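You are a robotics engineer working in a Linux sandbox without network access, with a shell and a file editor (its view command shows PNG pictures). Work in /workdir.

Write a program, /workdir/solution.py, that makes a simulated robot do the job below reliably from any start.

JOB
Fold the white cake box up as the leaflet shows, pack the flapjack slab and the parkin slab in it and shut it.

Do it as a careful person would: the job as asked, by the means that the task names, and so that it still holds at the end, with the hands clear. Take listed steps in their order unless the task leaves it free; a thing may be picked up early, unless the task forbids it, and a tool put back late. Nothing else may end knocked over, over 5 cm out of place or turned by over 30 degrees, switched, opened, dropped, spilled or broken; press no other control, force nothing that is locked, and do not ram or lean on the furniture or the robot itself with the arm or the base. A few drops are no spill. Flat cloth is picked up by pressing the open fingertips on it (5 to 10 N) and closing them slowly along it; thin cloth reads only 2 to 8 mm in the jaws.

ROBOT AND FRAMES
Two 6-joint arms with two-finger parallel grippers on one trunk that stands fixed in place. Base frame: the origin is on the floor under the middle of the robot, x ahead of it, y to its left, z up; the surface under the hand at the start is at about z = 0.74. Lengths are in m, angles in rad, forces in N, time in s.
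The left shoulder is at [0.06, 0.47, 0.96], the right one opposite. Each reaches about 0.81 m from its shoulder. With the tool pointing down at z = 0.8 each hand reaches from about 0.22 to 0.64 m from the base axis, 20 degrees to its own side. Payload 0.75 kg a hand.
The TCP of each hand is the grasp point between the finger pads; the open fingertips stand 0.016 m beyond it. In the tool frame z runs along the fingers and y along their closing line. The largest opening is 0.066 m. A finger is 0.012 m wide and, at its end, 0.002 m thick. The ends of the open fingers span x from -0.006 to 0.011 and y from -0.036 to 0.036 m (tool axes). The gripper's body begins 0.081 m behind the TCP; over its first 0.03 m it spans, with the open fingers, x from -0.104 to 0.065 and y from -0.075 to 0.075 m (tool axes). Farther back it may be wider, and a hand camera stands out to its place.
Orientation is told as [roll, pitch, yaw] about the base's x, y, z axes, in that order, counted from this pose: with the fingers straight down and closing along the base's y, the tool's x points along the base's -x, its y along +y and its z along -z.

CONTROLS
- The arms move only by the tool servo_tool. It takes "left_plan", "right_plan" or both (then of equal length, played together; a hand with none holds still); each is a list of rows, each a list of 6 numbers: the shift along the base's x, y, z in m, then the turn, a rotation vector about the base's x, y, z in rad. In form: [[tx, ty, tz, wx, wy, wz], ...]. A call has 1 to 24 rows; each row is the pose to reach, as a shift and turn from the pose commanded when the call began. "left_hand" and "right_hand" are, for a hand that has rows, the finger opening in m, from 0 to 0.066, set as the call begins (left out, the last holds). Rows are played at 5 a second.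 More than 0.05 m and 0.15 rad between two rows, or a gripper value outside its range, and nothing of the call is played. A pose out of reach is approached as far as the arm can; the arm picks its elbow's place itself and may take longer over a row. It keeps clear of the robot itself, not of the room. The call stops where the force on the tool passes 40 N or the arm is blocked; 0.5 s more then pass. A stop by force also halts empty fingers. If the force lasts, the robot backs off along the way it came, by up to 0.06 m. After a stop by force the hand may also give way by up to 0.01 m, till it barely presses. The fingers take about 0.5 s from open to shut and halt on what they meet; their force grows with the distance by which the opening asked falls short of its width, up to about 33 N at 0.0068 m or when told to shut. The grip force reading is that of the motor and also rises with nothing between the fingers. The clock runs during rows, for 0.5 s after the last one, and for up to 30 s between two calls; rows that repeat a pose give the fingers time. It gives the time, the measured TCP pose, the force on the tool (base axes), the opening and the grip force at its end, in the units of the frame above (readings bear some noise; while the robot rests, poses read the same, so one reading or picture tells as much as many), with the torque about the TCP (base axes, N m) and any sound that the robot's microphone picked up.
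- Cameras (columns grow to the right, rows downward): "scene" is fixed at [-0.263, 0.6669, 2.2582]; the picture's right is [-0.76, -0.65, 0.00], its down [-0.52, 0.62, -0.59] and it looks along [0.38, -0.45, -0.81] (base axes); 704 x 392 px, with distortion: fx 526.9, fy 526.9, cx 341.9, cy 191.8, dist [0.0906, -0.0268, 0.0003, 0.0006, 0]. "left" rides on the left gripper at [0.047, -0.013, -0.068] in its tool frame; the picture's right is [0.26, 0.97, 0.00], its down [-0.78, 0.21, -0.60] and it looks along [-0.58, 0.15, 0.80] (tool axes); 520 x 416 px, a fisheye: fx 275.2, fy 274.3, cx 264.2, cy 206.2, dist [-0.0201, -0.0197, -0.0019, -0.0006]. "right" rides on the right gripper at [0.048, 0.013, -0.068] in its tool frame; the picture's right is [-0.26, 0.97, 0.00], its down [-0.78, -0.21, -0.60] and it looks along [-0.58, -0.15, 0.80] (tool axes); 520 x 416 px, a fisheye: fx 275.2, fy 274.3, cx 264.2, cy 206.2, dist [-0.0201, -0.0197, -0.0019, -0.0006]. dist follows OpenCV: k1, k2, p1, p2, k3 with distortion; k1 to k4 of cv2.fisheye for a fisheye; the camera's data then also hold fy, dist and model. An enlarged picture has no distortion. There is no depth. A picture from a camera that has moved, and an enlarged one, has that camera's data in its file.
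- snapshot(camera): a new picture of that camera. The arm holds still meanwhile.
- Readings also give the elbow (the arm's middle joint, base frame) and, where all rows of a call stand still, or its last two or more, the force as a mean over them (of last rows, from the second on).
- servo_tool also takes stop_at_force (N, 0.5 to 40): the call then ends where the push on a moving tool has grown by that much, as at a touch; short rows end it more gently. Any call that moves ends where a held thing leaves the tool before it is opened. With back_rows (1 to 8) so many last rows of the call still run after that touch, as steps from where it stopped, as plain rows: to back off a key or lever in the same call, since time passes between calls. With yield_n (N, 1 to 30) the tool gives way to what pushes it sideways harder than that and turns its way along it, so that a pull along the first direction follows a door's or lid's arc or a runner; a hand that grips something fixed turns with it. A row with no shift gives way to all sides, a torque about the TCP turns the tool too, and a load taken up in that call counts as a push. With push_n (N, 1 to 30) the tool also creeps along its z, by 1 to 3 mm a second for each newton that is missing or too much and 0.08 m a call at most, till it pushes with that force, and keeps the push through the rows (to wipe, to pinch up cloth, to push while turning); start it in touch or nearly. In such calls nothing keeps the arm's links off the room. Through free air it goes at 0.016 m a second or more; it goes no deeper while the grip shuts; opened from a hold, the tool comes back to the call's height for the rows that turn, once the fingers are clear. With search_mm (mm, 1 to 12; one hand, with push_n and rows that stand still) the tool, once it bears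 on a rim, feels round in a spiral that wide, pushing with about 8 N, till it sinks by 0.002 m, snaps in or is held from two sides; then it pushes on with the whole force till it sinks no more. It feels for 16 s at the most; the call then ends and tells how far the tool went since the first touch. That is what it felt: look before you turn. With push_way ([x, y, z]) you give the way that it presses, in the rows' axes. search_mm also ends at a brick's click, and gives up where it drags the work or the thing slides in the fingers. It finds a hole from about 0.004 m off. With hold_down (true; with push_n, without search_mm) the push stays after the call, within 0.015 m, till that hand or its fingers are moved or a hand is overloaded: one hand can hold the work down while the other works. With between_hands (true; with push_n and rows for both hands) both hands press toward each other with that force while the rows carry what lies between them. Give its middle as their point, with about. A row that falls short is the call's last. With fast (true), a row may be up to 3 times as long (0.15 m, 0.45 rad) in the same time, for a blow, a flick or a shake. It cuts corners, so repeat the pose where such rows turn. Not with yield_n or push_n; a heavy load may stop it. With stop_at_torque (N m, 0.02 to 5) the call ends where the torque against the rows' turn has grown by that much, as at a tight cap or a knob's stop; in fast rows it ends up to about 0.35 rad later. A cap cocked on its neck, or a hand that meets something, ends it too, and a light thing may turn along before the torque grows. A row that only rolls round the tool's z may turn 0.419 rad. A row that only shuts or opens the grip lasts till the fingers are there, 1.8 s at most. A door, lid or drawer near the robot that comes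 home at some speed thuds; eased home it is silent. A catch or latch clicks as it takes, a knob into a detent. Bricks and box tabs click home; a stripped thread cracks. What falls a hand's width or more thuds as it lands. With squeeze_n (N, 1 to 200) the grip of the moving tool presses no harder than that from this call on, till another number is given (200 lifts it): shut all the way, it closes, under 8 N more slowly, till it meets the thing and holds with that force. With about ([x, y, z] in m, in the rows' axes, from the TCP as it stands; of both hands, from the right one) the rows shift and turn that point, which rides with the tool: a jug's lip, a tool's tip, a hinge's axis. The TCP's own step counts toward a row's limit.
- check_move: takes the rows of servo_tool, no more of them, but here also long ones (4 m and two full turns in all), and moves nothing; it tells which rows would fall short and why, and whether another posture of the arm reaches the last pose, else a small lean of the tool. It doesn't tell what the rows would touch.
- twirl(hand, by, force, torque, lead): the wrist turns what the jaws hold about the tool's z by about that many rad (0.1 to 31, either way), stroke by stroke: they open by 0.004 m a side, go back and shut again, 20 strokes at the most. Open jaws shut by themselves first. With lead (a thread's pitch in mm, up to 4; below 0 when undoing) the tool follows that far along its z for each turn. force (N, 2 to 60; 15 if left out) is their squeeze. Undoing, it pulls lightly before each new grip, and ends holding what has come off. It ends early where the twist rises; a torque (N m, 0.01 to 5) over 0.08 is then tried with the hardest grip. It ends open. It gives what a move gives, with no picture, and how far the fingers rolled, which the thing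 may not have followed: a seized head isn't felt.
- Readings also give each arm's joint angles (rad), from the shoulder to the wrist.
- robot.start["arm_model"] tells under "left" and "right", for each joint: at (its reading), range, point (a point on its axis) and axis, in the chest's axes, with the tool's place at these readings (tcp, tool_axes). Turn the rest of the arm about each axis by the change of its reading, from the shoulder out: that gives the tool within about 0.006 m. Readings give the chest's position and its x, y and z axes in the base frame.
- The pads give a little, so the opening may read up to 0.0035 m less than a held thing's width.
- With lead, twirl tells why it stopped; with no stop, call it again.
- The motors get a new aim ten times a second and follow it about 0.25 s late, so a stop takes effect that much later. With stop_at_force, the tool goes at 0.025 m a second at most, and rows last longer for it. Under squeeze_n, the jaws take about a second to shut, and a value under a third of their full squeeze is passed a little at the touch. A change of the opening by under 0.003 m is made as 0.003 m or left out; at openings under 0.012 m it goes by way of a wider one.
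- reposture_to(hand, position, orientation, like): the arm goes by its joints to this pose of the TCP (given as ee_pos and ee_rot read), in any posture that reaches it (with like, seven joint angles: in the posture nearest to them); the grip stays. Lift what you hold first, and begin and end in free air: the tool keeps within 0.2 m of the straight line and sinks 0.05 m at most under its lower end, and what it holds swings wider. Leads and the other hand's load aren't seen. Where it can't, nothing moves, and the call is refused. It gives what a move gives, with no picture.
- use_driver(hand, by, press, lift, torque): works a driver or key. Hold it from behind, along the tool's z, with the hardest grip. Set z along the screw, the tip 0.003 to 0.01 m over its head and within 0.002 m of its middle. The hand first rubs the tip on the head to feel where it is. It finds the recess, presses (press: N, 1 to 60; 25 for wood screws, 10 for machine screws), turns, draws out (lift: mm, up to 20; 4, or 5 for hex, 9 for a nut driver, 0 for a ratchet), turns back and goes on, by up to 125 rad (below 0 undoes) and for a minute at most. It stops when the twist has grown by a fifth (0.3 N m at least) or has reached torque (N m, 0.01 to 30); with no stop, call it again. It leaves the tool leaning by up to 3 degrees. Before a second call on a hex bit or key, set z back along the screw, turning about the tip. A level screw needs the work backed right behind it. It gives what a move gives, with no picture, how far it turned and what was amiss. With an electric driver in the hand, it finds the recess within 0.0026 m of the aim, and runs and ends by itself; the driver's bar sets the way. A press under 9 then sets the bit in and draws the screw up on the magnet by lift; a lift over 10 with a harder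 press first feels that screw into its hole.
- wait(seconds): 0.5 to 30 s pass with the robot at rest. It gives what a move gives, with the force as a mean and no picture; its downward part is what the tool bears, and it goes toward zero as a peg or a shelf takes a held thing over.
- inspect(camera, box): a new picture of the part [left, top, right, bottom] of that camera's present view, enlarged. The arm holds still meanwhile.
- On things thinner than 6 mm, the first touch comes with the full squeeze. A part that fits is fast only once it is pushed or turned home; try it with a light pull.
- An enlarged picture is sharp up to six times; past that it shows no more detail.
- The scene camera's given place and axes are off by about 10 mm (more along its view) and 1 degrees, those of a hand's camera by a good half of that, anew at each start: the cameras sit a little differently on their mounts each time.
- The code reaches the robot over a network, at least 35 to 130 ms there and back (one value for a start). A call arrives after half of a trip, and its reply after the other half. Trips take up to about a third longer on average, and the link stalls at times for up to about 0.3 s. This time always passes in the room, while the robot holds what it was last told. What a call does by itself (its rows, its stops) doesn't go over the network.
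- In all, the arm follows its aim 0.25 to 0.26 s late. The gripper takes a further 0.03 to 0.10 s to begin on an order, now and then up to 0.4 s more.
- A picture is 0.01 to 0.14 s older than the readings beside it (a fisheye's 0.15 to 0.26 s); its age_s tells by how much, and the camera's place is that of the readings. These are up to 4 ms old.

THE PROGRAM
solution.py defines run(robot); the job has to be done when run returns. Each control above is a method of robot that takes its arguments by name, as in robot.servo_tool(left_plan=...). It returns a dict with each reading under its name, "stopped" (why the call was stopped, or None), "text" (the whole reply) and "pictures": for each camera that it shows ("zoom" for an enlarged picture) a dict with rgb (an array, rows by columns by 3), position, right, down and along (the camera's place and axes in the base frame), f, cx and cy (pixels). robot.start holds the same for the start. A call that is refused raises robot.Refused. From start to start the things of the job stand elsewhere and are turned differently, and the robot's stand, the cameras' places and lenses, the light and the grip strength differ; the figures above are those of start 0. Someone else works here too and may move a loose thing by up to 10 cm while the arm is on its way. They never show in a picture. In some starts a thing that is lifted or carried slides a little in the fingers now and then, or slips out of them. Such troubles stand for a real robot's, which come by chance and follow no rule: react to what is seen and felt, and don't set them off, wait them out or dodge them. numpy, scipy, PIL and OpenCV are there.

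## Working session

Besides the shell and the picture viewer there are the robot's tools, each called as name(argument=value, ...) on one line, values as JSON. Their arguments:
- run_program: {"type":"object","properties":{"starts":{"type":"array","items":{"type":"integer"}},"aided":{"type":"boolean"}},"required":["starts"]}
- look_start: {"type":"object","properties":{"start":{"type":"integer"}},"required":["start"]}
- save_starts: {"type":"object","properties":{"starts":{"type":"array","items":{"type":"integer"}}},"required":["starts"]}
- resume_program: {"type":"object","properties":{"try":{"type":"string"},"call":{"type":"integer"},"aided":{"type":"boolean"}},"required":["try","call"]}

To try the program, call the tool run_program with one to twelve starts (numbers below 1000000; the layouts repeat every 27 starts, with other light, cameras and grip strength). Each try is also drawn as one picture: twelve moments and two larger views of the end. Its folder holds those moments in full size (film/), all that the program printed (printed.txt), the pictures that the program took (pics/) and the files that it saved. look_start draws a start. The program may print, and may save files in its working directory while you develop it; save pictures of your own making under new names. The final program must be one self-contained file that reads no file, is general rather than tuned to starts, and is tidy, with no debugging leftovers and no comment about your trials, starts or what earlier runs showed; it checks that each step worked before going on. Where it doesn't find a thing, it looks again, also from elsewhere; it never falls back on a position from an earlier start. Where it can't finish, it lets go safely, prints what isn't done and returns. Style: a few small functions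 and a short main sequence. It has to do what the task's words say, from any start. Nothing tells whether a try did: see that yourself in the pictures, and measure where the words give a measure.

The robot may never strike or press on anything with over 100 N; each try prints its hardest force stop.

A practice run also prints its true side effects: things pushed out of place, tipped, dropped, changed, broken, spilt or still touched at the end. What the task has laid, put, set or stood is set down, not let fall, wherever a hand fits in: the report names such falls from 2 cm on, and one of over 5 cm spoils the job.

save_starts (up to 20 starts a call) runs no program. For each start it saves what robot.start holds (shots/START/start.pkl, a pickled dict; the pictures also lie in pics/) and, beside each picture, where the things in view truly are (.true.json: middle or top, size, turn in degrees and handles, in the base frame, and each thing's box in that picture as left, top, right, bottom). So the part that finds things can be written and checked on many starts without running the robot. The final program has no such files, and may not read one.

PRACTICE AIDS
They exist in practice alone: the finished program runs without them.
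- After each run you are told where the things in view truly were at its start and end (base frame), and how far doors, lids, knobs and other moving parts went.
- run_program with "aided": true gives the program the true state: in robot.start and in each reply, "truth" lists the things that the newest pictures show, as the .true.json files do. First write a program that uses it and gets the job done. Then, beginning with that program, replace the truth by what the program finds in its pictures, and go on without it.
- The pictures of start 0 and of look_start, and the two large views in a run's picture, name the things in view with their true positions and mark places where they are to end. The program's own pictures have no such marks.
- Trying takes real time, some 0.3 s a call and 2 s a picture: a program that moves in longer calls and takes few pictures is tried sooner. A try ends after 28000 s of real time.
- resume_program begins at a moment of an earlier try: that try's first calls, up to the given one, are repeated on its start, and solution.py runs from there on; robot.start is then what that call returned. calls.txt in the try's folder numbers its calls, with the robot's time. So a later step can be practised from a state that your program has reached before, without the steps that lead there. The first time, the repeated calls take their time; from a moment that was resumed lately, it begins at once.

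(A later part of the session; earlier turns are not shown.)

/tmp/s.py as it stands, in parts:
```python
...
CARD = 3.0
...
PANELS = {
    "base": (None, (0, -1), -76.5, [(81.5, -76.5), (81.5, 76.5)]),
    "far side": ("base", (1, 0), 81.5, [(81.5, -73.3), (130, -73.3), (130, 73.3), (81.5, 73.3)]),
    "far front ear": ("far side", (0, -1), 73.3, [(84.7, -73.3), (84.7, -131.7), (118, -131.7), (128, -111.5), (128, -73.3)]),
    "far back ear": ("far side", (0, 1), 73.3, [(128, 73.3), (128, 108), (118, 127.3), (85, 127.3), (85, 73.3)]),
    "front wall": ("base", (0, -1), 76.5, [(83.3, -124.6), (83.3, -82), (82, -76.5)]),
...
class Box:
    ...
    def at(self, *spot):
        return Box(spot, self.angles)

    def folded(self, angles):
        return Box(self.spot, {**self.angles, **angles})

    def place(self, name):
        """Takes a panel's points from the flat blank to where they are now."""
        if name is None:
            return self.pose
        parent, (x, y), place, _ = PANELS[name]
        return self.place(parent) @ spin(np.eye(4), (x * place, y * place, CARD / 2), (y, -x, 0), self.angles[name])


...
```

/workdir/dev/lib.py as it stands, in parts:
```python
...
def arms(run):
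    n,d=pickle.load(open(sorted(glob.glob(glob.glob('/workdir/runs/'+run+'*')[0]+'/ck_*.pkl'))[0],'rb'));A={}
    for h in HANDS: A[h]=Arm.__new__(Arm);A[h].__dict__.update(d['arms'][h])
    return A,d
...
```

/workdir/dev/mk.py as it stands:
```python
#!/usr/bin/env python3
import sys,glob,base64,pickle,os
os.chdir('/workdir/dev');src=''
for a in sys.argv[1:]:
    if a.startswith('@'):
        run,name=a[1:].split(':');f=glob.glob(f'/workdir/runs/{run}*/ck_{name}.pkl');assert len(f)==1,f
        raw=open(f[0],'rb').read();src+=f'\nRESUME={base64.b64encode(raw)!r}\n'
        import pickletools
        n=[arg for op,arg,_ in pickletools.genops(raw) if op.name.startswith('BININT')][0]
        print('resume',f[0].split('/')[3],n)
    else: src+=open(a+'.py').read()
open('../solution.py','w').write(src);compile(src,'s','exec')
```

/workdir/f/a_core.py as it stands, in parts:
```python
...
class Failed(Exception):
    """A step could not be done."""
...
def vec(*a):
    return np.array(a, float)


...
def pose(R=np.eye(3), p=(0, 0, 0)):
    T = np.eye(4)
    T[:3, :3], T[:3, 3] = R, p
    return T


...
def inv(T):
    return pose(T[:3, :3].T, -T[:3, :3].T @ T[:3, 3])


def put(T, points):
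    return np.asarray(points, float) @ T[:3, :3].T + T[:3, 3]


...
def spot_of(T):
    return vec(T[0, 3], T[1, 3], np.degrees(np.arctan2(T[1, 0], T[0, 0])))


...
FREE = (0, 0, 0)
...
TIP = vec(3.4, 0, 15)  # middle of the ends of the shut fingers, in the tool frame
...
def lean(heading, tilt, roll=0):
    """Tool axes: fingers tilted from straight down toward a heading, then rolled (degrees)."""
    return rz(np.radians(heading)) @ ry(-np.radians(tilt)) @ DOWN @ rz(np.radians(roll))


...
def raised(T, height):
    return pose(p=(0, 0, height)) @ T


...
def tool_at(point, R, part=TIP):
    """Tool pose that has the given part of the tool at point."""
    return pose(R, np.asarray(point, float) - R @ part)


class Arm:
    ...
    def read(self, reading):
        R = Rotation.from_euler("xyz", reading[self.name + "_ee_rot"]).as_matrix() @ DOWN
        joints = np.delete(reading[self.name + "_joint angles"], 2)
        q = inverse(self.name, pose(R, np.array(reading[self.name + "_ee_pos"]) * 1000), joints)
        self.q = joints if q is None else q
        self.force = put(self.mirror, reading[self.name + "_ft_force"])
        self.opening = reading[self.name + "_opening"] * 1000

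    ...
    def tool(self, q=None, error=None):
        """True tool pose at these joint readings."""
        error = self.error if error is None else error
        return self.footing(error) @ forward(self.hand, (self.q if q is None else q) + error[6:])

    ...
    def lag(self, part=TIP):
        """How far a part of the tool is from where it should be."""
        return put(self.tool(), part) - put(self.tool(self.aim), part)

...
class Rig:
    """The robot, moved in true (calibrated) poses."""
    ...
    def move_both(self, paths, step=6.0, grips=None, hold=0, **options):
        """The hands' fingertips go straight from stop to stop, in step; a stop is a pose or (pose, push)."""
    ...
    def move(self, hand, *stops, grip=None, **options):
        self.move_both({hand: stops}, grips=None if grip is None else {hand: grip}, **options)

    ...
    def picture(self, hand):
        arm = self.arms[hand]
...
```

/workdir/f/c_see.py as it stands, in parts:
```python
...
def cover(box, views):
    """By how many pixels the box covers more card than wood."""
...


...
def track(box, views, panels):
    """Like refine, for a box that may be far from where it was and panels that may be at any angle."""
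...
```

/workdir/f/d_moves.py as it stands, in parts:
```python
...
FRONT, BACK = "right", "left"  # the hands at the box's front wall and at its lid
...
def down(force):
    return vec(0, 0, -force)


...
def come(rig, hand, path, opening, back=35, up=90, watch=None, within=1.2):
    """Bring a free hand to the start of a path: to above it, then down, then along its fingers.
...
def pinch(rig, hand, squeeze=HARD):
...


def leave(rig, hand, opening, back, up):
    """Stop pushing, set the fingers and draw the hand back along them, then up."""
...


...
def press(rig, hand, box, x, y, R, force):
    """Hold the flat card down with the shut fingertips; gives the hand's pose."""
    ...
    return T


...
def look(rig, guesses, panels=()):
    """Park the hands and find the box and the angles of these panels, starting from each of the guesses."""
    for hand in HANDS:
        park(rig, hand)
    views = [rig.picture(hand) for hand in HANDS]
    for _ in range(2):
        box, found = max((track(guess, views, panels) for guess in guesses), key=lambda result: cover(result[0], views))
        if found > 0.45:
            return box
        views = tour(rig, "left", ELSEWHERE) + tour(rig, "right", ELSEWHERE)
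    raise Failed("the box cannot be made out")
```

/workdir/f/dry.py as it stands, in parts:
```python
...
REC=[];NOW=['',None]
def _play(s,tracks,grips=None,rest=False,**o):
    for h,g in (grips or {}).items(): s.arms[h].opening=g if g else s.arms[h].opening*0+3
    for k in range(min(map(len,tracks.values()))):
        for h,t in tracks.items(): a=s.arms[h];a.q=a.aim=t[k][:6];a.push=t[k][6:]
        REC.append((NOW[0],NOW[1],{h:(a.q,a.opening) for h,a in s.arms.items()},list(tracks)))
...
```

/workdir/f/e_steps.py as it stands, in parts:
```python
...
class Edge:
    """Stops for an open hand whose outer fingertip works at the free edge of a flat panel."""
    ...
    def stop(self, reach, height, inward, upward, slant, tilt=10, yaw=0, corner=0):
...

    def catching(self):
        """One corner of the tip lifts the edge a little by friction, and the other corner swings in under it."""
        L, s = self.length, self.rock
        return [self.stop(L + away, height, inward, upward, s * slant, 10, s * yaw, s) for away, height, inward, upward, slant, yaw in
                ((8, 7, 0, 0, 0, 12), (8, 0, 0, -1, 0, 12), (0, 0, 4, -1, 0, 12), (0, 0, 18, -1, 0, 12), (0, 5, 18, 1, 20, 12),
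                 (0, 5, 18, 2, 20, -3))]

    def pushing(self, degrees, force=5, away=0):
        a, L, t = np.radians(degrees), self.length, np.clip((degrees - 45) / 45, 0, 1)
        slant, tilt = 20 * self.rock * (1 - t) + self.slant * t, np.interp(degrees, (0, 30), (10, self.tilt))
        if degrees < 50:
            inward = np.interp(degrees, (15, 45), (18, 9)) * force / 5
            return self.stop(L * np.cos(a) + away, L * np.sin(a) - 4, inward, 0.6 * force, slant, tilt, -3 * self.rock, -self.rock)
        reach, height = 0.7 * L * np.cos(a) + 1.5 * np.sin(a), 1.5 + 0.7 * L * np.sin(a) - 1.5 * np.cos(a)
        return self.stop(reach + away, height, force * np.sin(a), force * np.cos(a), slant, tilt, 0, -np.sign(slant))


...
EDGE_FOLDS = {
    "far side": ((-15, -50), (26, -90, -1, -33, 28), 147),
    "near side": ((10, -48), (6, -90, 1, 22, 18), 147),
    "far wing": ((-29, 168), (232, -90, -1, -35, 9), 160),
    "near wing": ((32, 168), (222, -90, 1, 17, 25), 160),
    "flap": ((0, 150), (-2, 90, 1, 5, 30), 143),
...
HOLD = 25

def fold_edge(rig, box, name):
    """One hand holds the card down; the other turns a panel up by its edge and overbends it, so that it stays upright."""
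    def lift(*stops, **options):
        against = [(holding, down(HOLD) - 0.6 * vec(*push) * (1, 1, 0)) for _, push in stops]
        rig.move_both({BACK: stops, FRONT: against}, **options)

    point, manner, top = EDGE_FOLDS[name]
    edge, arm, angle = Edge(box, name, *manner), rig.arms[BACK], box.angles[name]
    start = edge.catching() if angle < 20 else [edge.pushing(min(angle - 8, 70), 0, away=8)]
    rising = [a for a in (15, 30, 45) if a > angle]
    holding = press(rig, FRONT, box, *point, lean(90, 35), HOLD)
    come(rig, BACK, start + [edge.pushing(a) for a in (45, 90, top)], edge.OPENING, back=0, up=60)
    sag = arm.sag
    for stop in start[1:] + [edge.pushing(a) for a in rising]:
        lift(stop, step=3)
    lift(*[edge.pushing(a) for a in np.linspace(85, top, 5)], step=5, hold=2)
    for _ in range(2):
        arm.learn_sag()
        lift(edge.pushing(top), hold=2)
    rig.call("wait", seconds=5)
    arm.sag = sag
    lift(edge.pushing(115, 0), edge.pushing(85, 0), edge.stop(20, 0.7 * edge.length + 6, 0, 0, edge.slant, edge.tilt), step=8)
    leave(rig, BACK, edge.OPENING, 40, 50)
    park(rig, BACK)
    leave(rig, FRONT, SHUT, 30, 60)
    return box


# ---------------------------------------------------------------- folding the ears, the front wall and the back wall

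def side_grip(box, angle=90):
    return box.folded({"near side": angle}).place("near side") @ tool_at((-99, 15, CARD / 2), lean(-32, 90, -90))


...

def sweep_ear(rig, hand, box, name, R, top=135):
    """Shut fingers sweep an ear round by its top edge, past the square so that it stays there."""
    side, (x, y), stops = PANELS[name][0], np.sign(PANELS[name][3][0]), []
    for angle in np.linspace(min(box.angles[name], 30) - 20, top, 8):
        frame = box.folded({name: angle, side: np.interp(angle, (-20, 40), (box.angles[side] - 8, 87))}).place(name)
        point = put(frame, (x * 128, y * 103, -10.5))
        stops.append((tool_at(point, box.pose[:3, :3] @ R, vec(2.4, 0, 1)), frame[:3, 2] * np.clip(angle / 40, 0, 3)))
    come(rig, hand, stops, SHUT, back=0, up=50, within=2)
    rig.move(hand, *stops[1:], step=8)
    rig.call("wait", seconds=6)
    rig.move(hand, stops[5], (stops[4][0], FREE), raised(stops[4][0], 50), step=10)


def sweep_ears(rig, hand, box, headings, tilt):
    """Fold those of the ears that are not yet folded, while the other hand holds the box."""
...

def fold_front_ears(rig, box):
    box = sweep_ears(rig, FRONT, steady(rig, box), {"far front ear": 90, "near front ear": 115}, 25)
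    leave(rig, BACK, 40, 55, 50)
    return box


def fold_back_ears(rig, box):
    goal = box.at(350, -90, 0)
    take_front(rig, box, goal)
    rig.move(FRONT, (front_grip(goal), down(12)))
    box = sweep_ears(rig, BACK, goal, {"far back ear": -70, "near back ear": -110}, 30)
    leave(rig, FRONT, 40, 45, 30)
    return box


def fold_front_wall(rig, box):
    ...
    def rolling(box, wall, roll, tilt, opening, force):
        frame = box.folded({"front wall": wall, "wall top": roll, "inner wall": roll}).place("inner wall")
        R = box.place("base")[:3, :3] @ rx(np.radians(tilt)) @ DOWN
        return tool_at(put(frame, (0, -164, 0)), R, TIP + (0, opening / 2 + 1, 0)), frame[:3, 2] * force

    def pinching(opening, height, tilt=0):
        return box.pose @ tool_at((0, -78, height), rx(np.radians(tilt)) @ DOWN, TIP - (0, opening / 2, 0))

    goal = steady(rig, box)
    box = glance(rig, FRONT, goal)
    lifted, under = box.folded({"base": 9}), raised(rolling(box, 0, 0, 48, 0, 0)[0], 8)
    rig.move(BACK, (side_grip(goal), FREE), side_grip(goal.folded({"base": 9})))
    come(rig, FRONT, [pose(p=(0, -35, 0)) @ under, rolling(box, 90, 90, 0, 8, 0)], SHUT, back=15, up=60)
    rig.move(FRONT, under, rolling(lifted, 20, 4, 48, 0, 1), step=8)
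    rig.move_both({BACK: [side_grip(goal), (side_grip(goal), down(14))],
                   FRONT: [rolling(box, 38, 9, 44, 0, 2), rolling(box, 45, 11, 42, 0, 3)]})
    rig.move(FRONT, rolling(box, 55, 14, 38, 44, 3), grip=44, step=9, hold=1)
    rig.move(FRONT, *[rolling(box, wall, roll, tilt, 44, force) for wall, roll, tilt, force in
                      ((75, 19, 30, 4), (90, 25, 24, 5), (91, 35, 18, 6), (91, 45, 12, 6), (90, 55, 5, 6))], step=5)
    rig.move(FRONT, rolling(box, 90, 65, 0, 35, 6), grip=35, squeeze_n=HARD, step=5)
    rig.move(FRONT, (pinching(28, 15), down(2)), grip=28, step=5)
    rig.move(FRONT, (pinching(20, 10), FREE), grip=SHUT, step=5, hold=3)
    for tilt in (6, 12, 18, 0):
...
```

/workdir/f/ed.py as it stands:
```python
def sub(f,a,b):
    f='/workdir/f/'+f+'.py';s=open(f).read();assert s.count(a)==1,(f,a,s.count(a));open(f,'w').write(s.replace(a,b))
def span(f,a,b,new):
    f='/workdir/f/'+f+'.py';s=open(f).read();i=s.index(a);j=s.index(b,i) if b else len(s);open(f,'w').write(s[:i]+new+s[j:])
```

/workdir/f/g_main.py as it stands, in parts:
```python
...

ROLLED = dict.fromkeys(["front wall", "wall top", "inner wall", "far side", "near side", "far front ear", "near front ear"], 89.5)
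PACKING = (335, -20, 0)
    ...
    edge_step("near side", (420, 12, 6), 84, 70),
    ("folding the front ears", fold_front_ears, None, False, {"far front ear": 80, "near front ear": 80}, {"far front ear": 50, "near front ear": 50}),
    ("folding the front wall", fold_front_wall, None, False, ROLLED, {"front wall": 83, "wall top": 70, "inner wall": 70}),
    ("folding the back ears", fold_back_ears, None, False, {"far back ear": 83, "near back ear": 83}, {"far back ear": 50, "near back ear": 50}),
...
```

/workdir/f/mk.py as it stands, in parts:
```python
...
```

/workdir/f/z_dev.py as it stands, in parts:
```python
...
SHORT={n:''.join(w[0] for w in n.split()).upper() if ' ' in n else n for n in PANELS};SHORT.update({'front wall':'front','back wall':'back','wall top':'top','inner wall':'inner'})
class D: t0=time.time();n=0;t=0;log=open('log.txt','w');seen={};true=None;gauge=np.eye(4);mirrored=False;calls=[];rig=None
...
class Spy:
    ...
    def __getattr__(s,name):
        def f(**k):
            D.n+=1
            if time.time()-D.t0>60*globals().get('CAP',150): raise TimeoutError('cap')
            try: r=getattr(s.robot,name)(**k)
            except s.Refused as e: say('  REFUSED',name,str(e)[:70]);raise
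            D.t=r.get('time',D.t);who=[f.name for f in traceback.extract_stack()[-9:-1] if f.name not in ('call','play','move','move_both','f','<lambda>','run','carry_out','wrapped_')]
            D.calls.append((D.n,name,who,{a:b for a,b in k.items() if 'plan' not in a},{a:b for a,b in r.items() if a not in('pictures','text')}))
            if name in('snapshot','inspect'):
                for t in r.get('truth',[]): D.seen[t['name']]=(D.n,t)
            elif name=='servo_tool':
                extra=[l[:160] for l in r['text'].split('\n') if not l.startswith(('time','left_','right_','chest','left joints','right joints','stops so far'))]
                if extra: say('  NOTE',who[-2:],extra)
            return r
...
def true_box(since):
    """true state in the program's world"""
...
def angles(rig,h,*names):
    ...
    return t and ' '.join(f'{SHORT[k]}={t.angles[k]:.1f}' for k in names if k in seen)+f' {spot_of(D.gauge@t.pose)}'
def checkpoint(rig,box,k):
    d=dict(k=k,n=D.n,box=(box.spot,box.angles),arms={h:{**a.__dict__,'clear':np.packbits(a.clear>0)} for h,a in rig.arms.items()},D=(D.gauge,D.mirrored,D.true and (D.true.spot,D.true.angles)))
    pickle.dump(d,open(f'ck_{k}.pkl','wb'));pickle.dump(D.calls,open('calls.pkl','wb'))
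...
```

```bash
cd /workdir/f; python3 - <<'E'
exec(open('/workdir/f/ed.py').read())
span('e_steps','    def catching(self):','    def pushing(','''    def beside(self, height, upward=0):
        return self.stop(self.length + 8, height, 0, upward, 0, 10, 12 * self.rock, self.rock)

    def catching(self, force):
        """One corner of the tip lifts the edge a little by friction, and the other corner swings in under it."""
        s = self.rock
        return [self.stop(self.length, height, inward, upward, s * slant, 10, s * yaw, s) for height, inward, upward, slant, yaw in
                ((0, 4, -2, 0, 12), (0, force, -2, 0, 12), (5, force, 1, 20, 12), (5, force, 2, 20, -3))]

''')
span('e_steps','def fold_edge(','    lift(*[edge.pushing(a) for a in np.linspace','''def fold_edge(rig, box, name):
    """One hand holds the card down; the other turns a panel up by its edge and overbends it, so that it stays upright."""
    def lift(*stops, **options):
        """Gives how far the finger has gone on beyond its aim."""
        against = [(holding, down(HOLD) - 0.6 * vec(*push) * (1, 1, 0)) for _, push in stops]
        rig.move_both({BACK: stops, FRONT: against}, **options)
        return -arm.lag() @ box.pose[:3, :3] @ edge.out

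    def catch(force):
        """Feel for the table, then lift the edge; tells whether the finger has kept it."""
        lift(edge.beside(7), edge.beside(0, -5), step=4, hold=2)
        edge.pose = raised(edge.pose, np.clip(arm.lag()[2], -4, 4))
        stops = edge.catching(force) + [edge.pushing(a) for a in (15, 30, 45)]
        beyond = max(lift(stop, step=3) for stop in stops[:2])
        if all(lift(stop, step=3) < max(beyond, 0) + 15 for stop in stops[2:]):
            return True
        lift((raised(arm.tool(arm.aim), 12), FREE), edge.beside(20), step=8, hold=2)
        return False

    point, manner, top = EDGE_FOLDS[name]
    edge, arm, angle = Edge(box, name, *manner), rig.arms[BACK], box.angles[name]
    start = [edge.beside(7), *edge.catching(0)] if angle < 20 else [edge.pushing(min(angle - 8, 70), 0, away=8)]
    holding = press(rig, FRONT, box, *point, lean(90, 35), HOLD)
    come(rig, BACK, start + [edge.pushing(a) for a in (45, 90, top)], edge.OPENING, back=0, up=60, within=2)
    sag = arm.sag
    if angle < 20 and not any(catch(force) for force in (18, 21, 24)):
        raise Failed(f"the finger slips off the edge of the {name}")
''')
span('e_steps','def side_grip(','def sweep_ear(','''def side_grip(box, side):
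    s = PANELS[side][1][0]
    return box.place(side) @ tool_at((99 * s, 15, CARD / 2), lean(-90 - 58 * s, 90, 90 * s))


def steady(rig, box, side):
    """The back hand takes a side, slides the box to where its front is worked on and presses it down there."""
    goal = box.at(375, 10, 0).folded({side: 90})
    there = side_grip(goal, side)
    come(rig, BACK, [side_grip(box, side), there], 40, back=50, up=30, watch=box, within=2)
    pinch(rig, BACK)
    rig.move(BACK, there, there, there, (there, down(12)), step=12, hold=2)
    return goal


''')
span('e_steps','def fold_front_ears(','def fold_back_ears(','''def fold_front_ear(rig, box, name, heading):
    box = sweep_ears(rig, FRONT, steady(rig, box, PANELS[name][0]), {name: heading}, 25)
    leave(rig, BACK, 40, 55, 50)
    return box


''')
sub('e_steps','''    goal = steady(rig, box)
''','''    goal = steady(rig, box, "near side")
    there = side_grip(goal, "near side")
''')
sub('e_steps','''(side_grip(goal), FREE), side_grip(goal.folded({"base": 9})))''','''(there, FREE), side_grip(goal.folded({"base": 9}), "near side"))''')
sub('e_steps','''[side_grip(goal), (side_grip(goal), down(14))]''','''[there, (there, down(14))]''')
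span('g_main','    ("folding the front ears"','    ("folding the front wall"','''    ear_step("far front ear", 90),
    ear_step("near front ear", 115),
''')
sub('g_main','''ROLLED =''','''def ear_step(name, heading):
    return f"folding the {name}", lambda rig, box: fold_front_ear(rig, box, name, heading), None, False, {name: 80}, {name: 50}


ROLLED =''')
sub('d_moves','''        box, found = max((track(guess, views, panels) for guess in guesses), key=lambda result: cover(result[0], views))
''','''        results = [track(guess, views, panels) for guess in guesses]
        box, found = results[np.argmax([cover(box, views) - 80 * k for k, (box, _) in enumerate(results)])]
''')
sub('d_moves','starting from each of the guesses."""','starting from each guess, the likeliest first."""')
sub('z_dev','def checkpoint(','''DETAIL=('fold_front_wall','fold_back_wall','shut_lid','seat_tabs','carry_box')
D.detail=open('detail.txt','w');_play=Rig.play
def play_(rig,tracks,*a,**k):
    _play(rig,tracks,*a,**k);st=traceback.extract_stack();who=[f.name for f in st]
    hit=[f for f in st if f.name in DETAIL]
    if hit and not {'come','park','settle'}&set(who):
        h=list(tracks)[-1];n=D.n;rig.picture(h);keep=D.true;t,seen=true_box(n);D.true=keep
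        P=inv(D.gauge@t.pose) if t else np.eye(4)
        print(n,hit[-1].name,hit[-1].lineno,*[f"{g[0]}{put(P@rig.arms[g].tool(),TIP).round()} F{(P[:3,:3]@rig.arms[g].force).round()} w{rig.arms[g].opening:.0f}" for g in tracks],*([spot_of(D.gauge@t.pose).round()]+[f'{SHORT[k]}={t.angles[k]:.0f}' for k in seen if abs(t.angles[k]-D.last.get(k,0))>2] if t else []),file=D.detail);D.detail.flush()
        if t: D.last.update({k:t.angles[k] for k in seen if abs(t.angles[k]-D.last.get(k,0))>2})
Rig.play=play_;D.last={}
def checkpoint(''')
sub('z_dev',"'<lambda>','run',","'<lambda>','run','play_','_','<genexpr>',")
E
sed -i 's/^def _play(s,tracks/Arm.lag=lambda s,*a:np.zeros(3)\ndef _play(s,tracks/' dry.py; python3 dry.py 2>&1 | head -16; ./mk.py attempts=2 cap=100
```

```text
clearing the table : 
folding the far side : 
folding the near side : hands=19@484
folding the far front ear : Lleaf=6@603
folding the near front ear : 
folding the front wall : 
folding the back ears : Lplate=22@1069
folding the back wall : 
folding the far wing : 
folding the near wing : 
folding the flap : 
locking the front wall's tabs : 
packing the slabs : 
shutting the lid : 
2230
0 |; 1 |; 2 |; 3 |; 4 |; 5 |Lleaf=-20@154; 6 |; 7 |; 8 |Rleaf=-11@159; 9 |Rleaf=14@153; 10 |; 11 |; 12 |; 13 |Rleaf=1@152 Lleaf=-21@149; 14 |Rleaf=-21@171; 15 |; 16 |; 17 |; 18 |; 19 |; 20 |Rleaf=2@157; 21 |; 22 |; 23 Lplate=24@20|; 24 |; 25 |; 26 |; 
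```

```bash
cd /workdir/f; python3 - <<'E'
exec(open('/workdir/f/ed.py').read())
sub('g_main','''    ear_step("far front ear", 90),
    ear_step("near front ear", 115),
''','''    ear_step("near front ear", 115),
    ear_step("far front ear", 90),
''')
E
python3 dry.py 2>&1 | head -7; ./mk.py attempts=2 cap=100
```

```text
clearing the table : 
folding the far side : 
folding the near side : hands=19@484
folding the near front ear : 
folding the far front ear : 
folding the front wall : 
folding the back ears : Lplate=22@1069
```

run_program(starts=[5,11,2,8,21], aided=true)

```text
start 5: the program ran to its end; ended at 590 s after 313 calls; force stops 1, the hardest at 46 N; side effects: none; picture: runs/055_start5/film.png
truly, at the start (base frame, m): white cake box middle [0.473, -0.015, 0.741], turned -8.0 degrees; flapjack slab middle [0.458, -0.288, 0.75], turned -129.0 degrees; white cake box inside top [0.474, -0.013, 0.743], turned -8.0 degrees; parkin slab middle [0.383, 0.352, 0.75], turned 42.0 degrees; white cake box left back ear middle [0.383, 0.099, 0.741], turned to 0.0 degrees (shut 90.0, open 0.0); white cake box left lid wing middle [0.407, 0.196, 0.741], turned to 0.0 degrees (shut 90.0, open 0.0); white cake box left side middle [0.369, 0.0, 0.741], turned to -0.0 degrees (shut 90.0, open 0.0); white cake box back wall middle [0.488, 0.085, 0.741], turned to -0.0 degrees (shut 90.0, open 0.0); white cake box lid middle [0.501, 0.179, 0.741], turned to 0.0 degrees (shut 90.0, open 0.0); white cake box left front ear middle [0.354, -0.101, 0.741], turned to -0.0 degrees (shut 90.0, open 0.0); white cake box lid flap middle [0.514, 0.269, 0.741], turned to 0.0 degrees (shut 90.0, open 0.0); white cake box wall top middle [0.455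, -0.142, 0.741], turned to -0.0 degrees (shut 90.0, open 0.0); white cake box front wall middle [0.459, -0.115, 0.741], turned to -0.0 degrees (shut 90.0, open 0.0); white cake box inner wall middle [0.451, -0.169, 0.741], turned to 0.0 degrees (shut 90.0, open 0.0); white cake box right back ear middle [0.592, 0.069, 0.741], turned to 0.0 degrees (shut 90.0, open 0.0); white cake box right lid wing middle [0.596, 0.169, 0.741], turned to 0.0 degrees (shut 90.0, open 0.0)
truly, at the end (base frame, m): white cake box middle [0.367, 0.018, 0.742], turned 2.0 degrees; flapjack slab middle [0.441, -0.452, 0.75], turned -179.0 degrees; white cake box inside top [0.366, 0.02, 0.743], turned 2.0 degrees; parkin slab middle [0.431, 0.457, 0.75], turned 0.0 degrees; white cake box lid flap middle [0.356, 0.305, 0.742], turned to 0.2 degrees (shut 90.0, open 0.0); white cake box lid middle [0.359, 0.214, 0.741], turned to 0.0 degrees (shut 90.0, open 0.0); white cake box left lid wing middle [0.264, 0.214, 0.742], turned to 0.1 degrees (shut 90.0, open 0.0); white cake box right lid wing middle [0.454, 0.221, 0.742], turned to 0.6 degrees (shut 90.0, open 0.0); white cake box inner wall middle [0.37, -0.073, 0.801], turned to 28.6 degrees (shut 90.0, open 0.0); white cake box wall top middle [0.371, -0.09, 0.781], turned to 56.3 degrees (shut 90.0, open 0.0); white cake box left back ear middle [0.278, 0.115, 0.765], turned to -0.7 degrees (shut 90.0, open 0.0); white cake box right back ear middle [0.449, 0.121, 0.765], turned to -5.9 degrees (shut 90.0, open 0.0); white cake box back wall middle [0.363, 0.119, 0.742], turned to -0.0 degrees (shut 90.0, open 0.0); white cake box front wall middle [0.37, -0.075, 0.759], turned to 48.0 degrees (shut 90.0, open 0.0); white cake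 box left front ear middle [0.314, -0.062, 0.769], turned to 81.1 degrees (shut 90.0, open 0.0); white cake box right front ear middle [0.425, -0.057, 0.768], turned to 81.7 degrees (shut 90.0, open 0.0)
truly, parts that move: white cake box left back ear turns from 90 (shut) to 0 (open) degrees: 0 at the start, -12.1 to 0 on the way, -0.7 at the end; white cake box left lid wing turns from 90 (shut) to 0 (open) degrees: 0 at the start, 0 to 0.1 on the way, 0.1 at the end; white cake box left side turns from 90 (shut) to 0 (open) degrees: -0 at the start, -0 to 140.3 on the way, 82.9 at the end; white cake box back wall turns from 90 (shut) to 0 (open) degrees: -0 at the start, -0 to 2.5 on the way, -0 at the end; white cake box lid turns from 90 (shut) to 0 (open) degrees: 0 at the start, 0 to 6 on the way, 0 at the end; white cake box left front ear turns from 90 (shut) to 0 (open) degrees: -0 at the start, -12.1 to 138.6 on the way, 81.1 at the end; white cake box lid flap turns from 90 (shut) to 0 (open) degrees: 0 at the start, 0 to 0.2 on the way, 0.2 at the end; white cake box wall top turns from 90 (shut) to 0 (open) degrees: -0 at the start, -0 to 97.6 on the way, 56.3 at the end

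start 11: the program ran to its end; ended at 1230 s after 680 calls; force stops 1, the hardest at 40 N; side effects: none; picture: runs/055_start11/film.png
truly, at the start (base frame, m): white cake box middle [0.336, 0.004, 0.741], turned 1.0 degrees; flapjack slab middle [0.413, -0.319, 0.75], turned -60.0 degrees; white cake box inside top [0.336, 0.006, 0.743], turned 1.0 degrees; parkin slab middle [0.545, 0.309, 0.75], turned 88.0 degrees; white cake box back wall middle [0.333, 0.105, 0.741], turned to -0.0 degrees (shut 90.0, open 0.0); white cake box lid middle [0.331, 0.2, 0.741], turned to 0.0 degrees (shut 90.0, open 0.0); white cake box left back ear middle [0.228, 0.102, 0.741], turned to 0.0 degrees (shut 90.0, open 0.0); white cake box right back ear middle [0.439, 0.107, 0.741], turned to 0.0 degrees (shut 90.0, open 0.0); white cake box left lid wing middle [0.236, 0.201, 0.741], turned to 0.0 degrees (shut 90.0, open 0.0); white cake box right lid wing middle [0.427, 0.206, 0.741], turned to 0.0 degrees (shut 90.0, open 0.0); white cake box lid flap middle [0.329, 0.291, 0.741], turned to 0.0 degrees (shut 90.0, open 0.0); white cake box left side middle [0.23, 0.002, 0.741], turned to -0.0 degrees (shut 90.0, open 0.0); white cake box right side middle [0.441, 0.007, 0.741], turned to -0.0 degrees (shut 90.0, open 0.0); white cake box left front ear middle [0.232, -0.101, 0.741], turned to -0.0 degrees (shut 90.0, open 0.0); white cake box front wall middle [0.338, -0.097, 0.741], turned to -0.0 degrees (shut 90.0, open 0.0); white cake box wall top middle [0.338, -0.124, 0.741], turned to -0.0 degrees (shut 90.0, open 0.0)
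truly, at the end (base frame, m): white cake box middle [0.343, -0.038, 0.741], turned -2.0 degrees; flapjack slab middle [0.375, -0.044, 0.753], turned 87.0 degrees; white cake box inside top [0.343, -0.036, 0.743], turned -2.0 degrees; parkin slab middle [0.308, -0.041, 0.753], turned 88.0 degrees; white cake box wall top middle [0.339, -0.111, 0.79], turned to 89.2 degrees (shut 90.0, open 0.0); white cake box front wall middle [0.339, -0.114, 0.766], turned to 89.4 degrees (shut 90.0, open 0.0); white cake box lid middle [0.346, 0.045, 0.848], turned to 55.9 degrees (shut 90.0, open 0.0); white cake box lid flap middle [0.344, 0.003, 0.911], turned to 83.2 degrees (shut 90.0, open 0.0); white cake box left lid wing middle [0.27, 0.03, 0.845], turned to 94.7 degrees (shut 90.0, open 0.0); white cake box right lid wing middle [0.421, 0.024, 0.845], turned to 95.2 degrees (shut 90.0, open 0.0); white cake box back wall middle [0.346, 0.054, 0.761], turned to 52.8 degrees (shut 90.0, open 0.0); white cake box left back ear middle [0.291, 0.039, 0.766], turned to 86.9 degrees (shut 90.0, open 0.0); white cake box right side middle [0.424, -0.041, 0.766], turned to 89.7 degrees (shut 90.0, open 0.0); white cake box left side middle [0.261, -0.034, 0.766], turned to 89.6 degrees (shut 90.0, open 0.0); white cake box right back ear middle [0.4, 0.035, 0.766], turned to 87.0 degrees (shut 90.0, open 0.0)
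truly, parts that move: white cake box back wall turns from 90 (shut) to 0 (open) degrees: -0 at the start, -0.5 to 90.7 on the way, 52.8 at the end; white cake box lid turns from 90 (shut) to 0 (open) degrees: 0 at the start, -0.3 to 92 on the way, 55.9 at the end; white cake box left back ear turns from 90 (shut) to 0 (open) degrees: 0 at the start, -5.6 to 140.5 on the way, 86.9 at the end; white cake box right back ear turns from 90 (shut) to 0 (open) degrees: 0 at the start, -14.3 to 139.4 on the way, 87 at the end; white cake box left lid wing turns from 90 (shut) to 0 (open) degrees: 0 at the start, 0 to 160.7 on the way, 94.7 at the end; white cake box right lid wing turns from 90 (shut) to 0 (open) degrees: 0 at the start, 0 to 161.4 on the way, 95.2 at the end; white cake box lid flap turns from 90 (shut) to 0 (open) degrees: 0 at the start, 0 to 140.5 on the way, 83.2 at the end; white cake box left side turns from 90 (shut) to 0 (open) degrees: -0 at the start, -0 to 137.2 on the way, 89.6 at the end

start 2: the program ran to its end; ended at 655 s after 360 calls; force stops 1, the hardest at 44 N; side effects: none; picture: runs/055_start2/film.png
truly, at the start (base frame, m): white cake box middle [0.392, 0.07, 0.741], turned -165.0 degrees; flapjack slab middle [0.275, -0.322, 0.75], turned -161.0 degrees; white cake box inside top [0.393, 0.068, 0.743], turned -165.0 degrees; parkin slab middle [0.467, 0.364, 0.75], turned -141.0 degrees; white cake box wall top middle [0.359, 0.194, 0.741], turned to -0.0 degrees (shut 90.0, open 0.0); white cake box inner wall middle [0.352, 0.22, 0.741], turned to 0.0 degrees (shut 90.0, open 0.0); white cake box front wall middle [0.366, 0.167, 0.741], turned to -0.0 degrees (shut 90.0, open 0.0); white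 cake box right lid wing middle [0.352, -0.147, 0.741], turned to 0.0 degrees (shut 90.0, open 0.0); white cake box lid middle [0.444, -0.12, 0.741], turned to 0.0 degrees (shut 90.0, open 0.0); white cake box left front ear middle [0.468, 0.196, 0.741], turned to -0.0 degrees (shut 90.0, open 0.0); white cake box lid flap middle [0.467, -0.207, 0.741], turned to 0.0 degrees (shut 90.0, open 0.0); white cake box right back ear middle [0.317, -0.054, 0.741], turned to 0.0 degrees (shut 90.0, open 0.0); white cake box back wall middle [0.419, -0.027, 0.741], turned to -0.0 degrees (shut 90.0, open 0.0); white cake box right front ear middle [0.264, 0.141, 0.741], turned to -0.0 degrees (shut 90.0, open 0.0); white cake box left lid wing middle [0.536, -0.098, 0.741], turned to 0.0 degrees (shut 90.0, open 0.0); white cake box left side middle [0.494, 0.098, 0.741], turned to -0.0 degrees (shut 90.0, open 0.0)
truly, at the end (base frame, m): white cake box middle [0.376, -0.007, 0.742], turned 180.0 degrees; flapjack slab middle [0.444, -0.46, 0.75], turned 180.0 degrees; white cake box inside top [0.376, -0.009, 0.743], turned 180.0 degrees; parkin slab middle [0.45, 0.451, 0.75], turned 180.0 degrees; white cake box lid flap middle [0.374, -0.294, 0.742], turned to 0.2 degrees (shut 90.0, open 0.0); white cake box lid middle [0.374, -0.203, 0.741], turned to 0.0 degrees (shut 90.0, open 0.0); white cake box right lid wing middle [0.279, -0.206, 0.742], turned to 0.2 degrees (shut 90.0, open 0.0); white cake box wall top middle [0.376, 0.1, 0.782], turned to 54.5 degrees (shut 90.0, open 0.0); white cake box left lid wing middle [0.47, -0.207, 0.742], turned to 0.4 degrees (shut 90.0, open 0.0); white cake box inner wall middle [0.376, 0.076, 0.793], turned to 56.0 degrees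 (shut 90.0, open 0.0); white cake box right back ear middle [0.29, -0.107, 0.765], turned to -0.6 degrees (shut 90.0, open 0.0); white cake box front wall middle [0.376, 0.085, 0.76], turned to 50.1 degrees (shut 90.0, open 0.0); white cake box right front ear middle [0.32, 0.071, 0.769], turned to 81.4 degrees (shut 90.0, open 0.0); white cake box back wall middle [0.375, -0.108, 0.742], turned to -0.0 degrees (shut 90.0, open 0.0); white cake box left back ear middle [0.462, -0.108, 0.765], turned to -6.5 degrees (shut 90.0, open 0.0); white cake box left front ear middle [0.431, 0.07, 0.768], turned to 82.6 degrees (shut 90.0, open 0.0)
truly, parts that move: white cake box wall top turns from 90 (shut) to 0 (open) degrees: -0 at the start, -0 to 98.5 on the way, 54.5 at the end; white cake box inner wall turns from 90 (shut) to 0 (open) degrees: 0 at the start, 0 to 102.6 on the way, 56 at the end; white cake box front wall turns from 90 (shut) to 0 (open) degrees: -0 at the start, -0 to 90.5 on the way, 50.1 at the end; white cake box right lid wing turns from 90 (shut) to 0 (open) degrees: 0 at the start, 0 to 0.2 on the way, 0.2 at the end; white cake box lid turns from 90 (shut) to 0 (open) degrees: 0 at the start, 0 to 5.9 on the way, 0 at the end; white cake box left front ear turns from 90 (shut) to 0 (open) degrees: -0 at the start, -20 to 138.6 on the way, 82.6 at the end; white cake box lid flap turns from 90 (shut) to 0 (open) degrees: 0 at the start, 0 to 0.2 on the way, 0.2 at the end; white cake box right back ear turns from 90 (shut) to 0 (open) degrees: 0 at the start, -6.6 to 0.1 on the way, -0.6 at the end

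start 8: the program ran to its end; ended at 405 s after 201 calls; force stops 0; side effects: bake box on the floor; picture: runs/055_start8/film.png
truly, at the start (base frame, m): white cake box middle [0.478, -0.098, 0.741], turned 23.0 degrees; flapjack slab middle [0.482, -0.334, 0.75], turned 161.0 degrees; white cake box inside top [0.477, -0.097, 0.743], turned 23.0 degrees; parkin slab middle [0.546, 0.363, 0.75], turned 58.0 degrees; white cake box left lid wing middle [0.311, 0.047, 0.741], turned to 0.0 degrees (shut 90.0, open 0.0); white cake box lid middle [0.4, 0.082, 0.741], turned to 0.0 degrees (shut 90.0, open 0.0); white cake box lid flap middle [0.364, 0.165, 0.741], turned to 0.0 degrees (shut 90.0, open 0.0); white cake box back wall middle [0.438, -0.006, 0.741], turned to -0.0 degrees (shut 90.0, open 0.0); white cake box left back ear middle [0.341, -0.048, 0.741], turned to 0.0 degrees (shut 90.0, open 0.0); white cake box right lid wing middle [0.486, 0.122, 0.741], turned to 0.0 degrees (shut 90.0, open 0.0); white cake box right back ear middle [0.535, 0.036, 0.741], turned to 0.0 degrees (shut 90.0, open 0.0); white cake box left side middle [0.381, -0.14, 0.741], turned to -0.0 degrees (shut 90.0, open 0.0); white cake box left front ear middle [0.422, -0.234, 0.741], turned to -0.0 degrees (shut 90.0, open 0.0); white cake box right side middle [0.575, -0.056, 0.741], turned to -0.0 degrees (shut 90.0, open 0.0); white cake box front wall middle [0.518, -0.191, 0.741], turned to -0.0 degrees (shut 90.0, open 0.0); white cake box wall top middle [0.529, -0.216, 0.741], turned to -0.0 degrees (shut 90.0, open 0.0)
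truly, at the end (base frame, m): white cake box middle [0.483, -0.152, 0.013], turned 47.0 degrees; flapjack slab middle [0.456, -0.452, 0.75], turned -180.0 degrees; white cake box inside top [0.482, -0.151, 0.015], turned 47.0 degrees; parkin slab middle [0.447, 0.455, 0.75], turned 1.0 degrees
truly, parts that move: white cake box left lid wing turns from 90 (shut) to 0 (open) degrees: 0 at the start, 0 to 0 on the way, 0 at the end; white cake box lid turns from 90 (shut) to 0 (open) degrees: 0 at the start, 0 to 0 on the way, -0 at the end; white cake box lid flap turns from 90 (shut) to 0 (open) degrees: 0 at the start, 0 to 0 on the way, -0 at the end; white cake box back wall turns from 90 (shut) to 0 (open) degrees: -0 at the start, -0 to -0 on the way, 0 at the end; white cake box left back ear turns from 90 (shut) to 0 (open) degrees: 0 at the start, 0 to 0 on the way, 0 at the end; white cake box right lid wing turns from 90 (shut) to 0 (open) degrees: 0 at the start, 0 to 0 on the way, 0 at the end; white cake box right back ear turns from 90 (shut) to 0 (open) degrees: 0 at the start, -4.6 to 0 on the way, -1 at the end; white cake box left side turns from 90 (shut) to 0 (open) degrees: -0 at the start, -0 to -0 on the way, 0 at the end

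start 21: the program ran to its end; ended at 1274 s after 711 calls; force stops 1, the hardest at 42 N; side effects: none; picture: runs/055_start21/film.png
truly, at the start (base frame, m): white cake box middle [0.382, 0.065, 0.741], turned 130.0 degrees; flapjack slab middle [0.51, -0.345, 0.75], turned 52.0 degrees; white cake box inside top [0.381, 0.064, 0.743], turned 130.0 degrees; parkin slab middle [0.407, 0.456, 0.75], turned 51.0 degrees; white cake box left back ear middle [0.373, -0.08, 0.741], turned to 0.0 degrees (shut 90.0, open 0.0); white cake box left lid wing middle [0.29, -0.136, 0.741], turned to 0.0 degrees (shut 90.0, open 0.0); white cake box back wall middle [0.305, 0.0, 0.741], turned to -0.0 degrees (shut 90.0, open 0.0); white cake box lid middle [0.232, -0.061, 0.741], turned to -0.0 degrees (shut 90.0, open 0.0); white cake box left side middle [0.45, -0.016, 0.741], turned to -0.0 degrees (shut 90.0, open 0.0); white cake box lid flap middle [0.162, -0.119, 0.741], turned to -0.0 degrees (shut 90.0, open 0.0); white cake box right side middle [0.315, 0.146, 0.741], turned to 0.0 degrees (shut 90.0, open 0.0); white cake box right front ear middle [0.393, 0.212, 0.741], turned to -0.0 degrees (shut 90.0, open 0.0); white cake box right lid wing middle [0.168, 0.01, 0.741], turned to 0.0 degrees (shut 90.0, open 0.0); white cake box right back ear middle [0.238, 0.082, 0.741], turned to 0.0 degrees (shut 90.0, open 0.0); white cake box front wall middle [0.46, 0.129, 0.741], turned to -0.0 degrees (shut 90.0, open 0.0); white cake box wall top middle [0.481, 0.147, 0.741], turned to -0.0 degrees (shut 90.0, open 0.0)
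truly, at the end (base frame, m): white cake box middle [0.333, 0.025, 0.741], turned -179.0 degrees; white cake box inside top [0.333, 0.023, 0.743], turned -179.0 degrees; white cake box wall top middle [0.332, 0.098, 0.79], turned to 90.4 degrees (shut 90.0, open 0.0); white cake box front wall middle [0.332, 0.102, 0.766], turned to 89.4 degrees (shut 90.0, open 0.0); white cake box inner wall middle [0.332, 0.094, 0.766], turned to 88.8 degrees (shut 90.0, open 0.0); white cake box lid flap middle [0.332, 0.09, 0.769], turned to 86.8 degrees (shut 90.0, open 0.0); white cake box back wall middle [0.335, -0.053, 0.766], turned to 87.4 degrees (shut 90.0, open 0.0); white cake box right back ear middle [0.28, -0.05, 0.766], turned to 89.4 degrees (shut 90.0, open 0.0); white cake box lid middle [0.333, 0.018, 0.789], turned to 92.8 degrees (shut 90.0, open 0.0); white cake box left side middle [0.415, 0.026, 0.766], turned to 89.3 degrees (shut 90.0, open 0.0); white cake box right lid wing middle [0.258, 0.019, 0.771], turned to 93.5 degrees (shut 90.0, open 0.0); white cake box right side middle [0.252, 0.023, 0.766], turned to 89.3 degrees (shut 90.0, open 0.0)
truly, parts that move: white cake box left back ear turns from 90 (shut) to 0 (open) degrees: 0 at the start, -20.3 to 142 on the way, 89.4 at the end; white cake box left lid wing turns from 90 (shut) to 0 (open) degrees: 0 at the start, 0 to 164.4 on the way, 97.2 at the end; white cake box back wall turns from 90 (shut) to 0 (open) degrees: -0 at the start, -0 to 90.7 on the way, 87.4 at the end; white cake box lid turns from 90 (shut) to 0 (open) degrees: -0 at the start, -0.6 to 92.8 on the way, 92.8 at the end; white cake box left side turns from 90 (shut) to 0 (open) degrees: -0 at the start, -0 to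 143.5 on the way, 89.3 at the end; white cake box lid flap turns from 90 (shut) to 0 (open) degrees: -0 at the start, -0 to 144 on the way, 86.8 at the end; white cake box right side turns from 90 (shut) to 0 (open) degrees: 0 at the start, 0 to 138.1 on the way, 89.3 at the end; white cake box right front ear turns from 90 (shut) to 0 (open) degrees: -0 at the start, -7.4 to 135 on the way, 89.6 at the end
```

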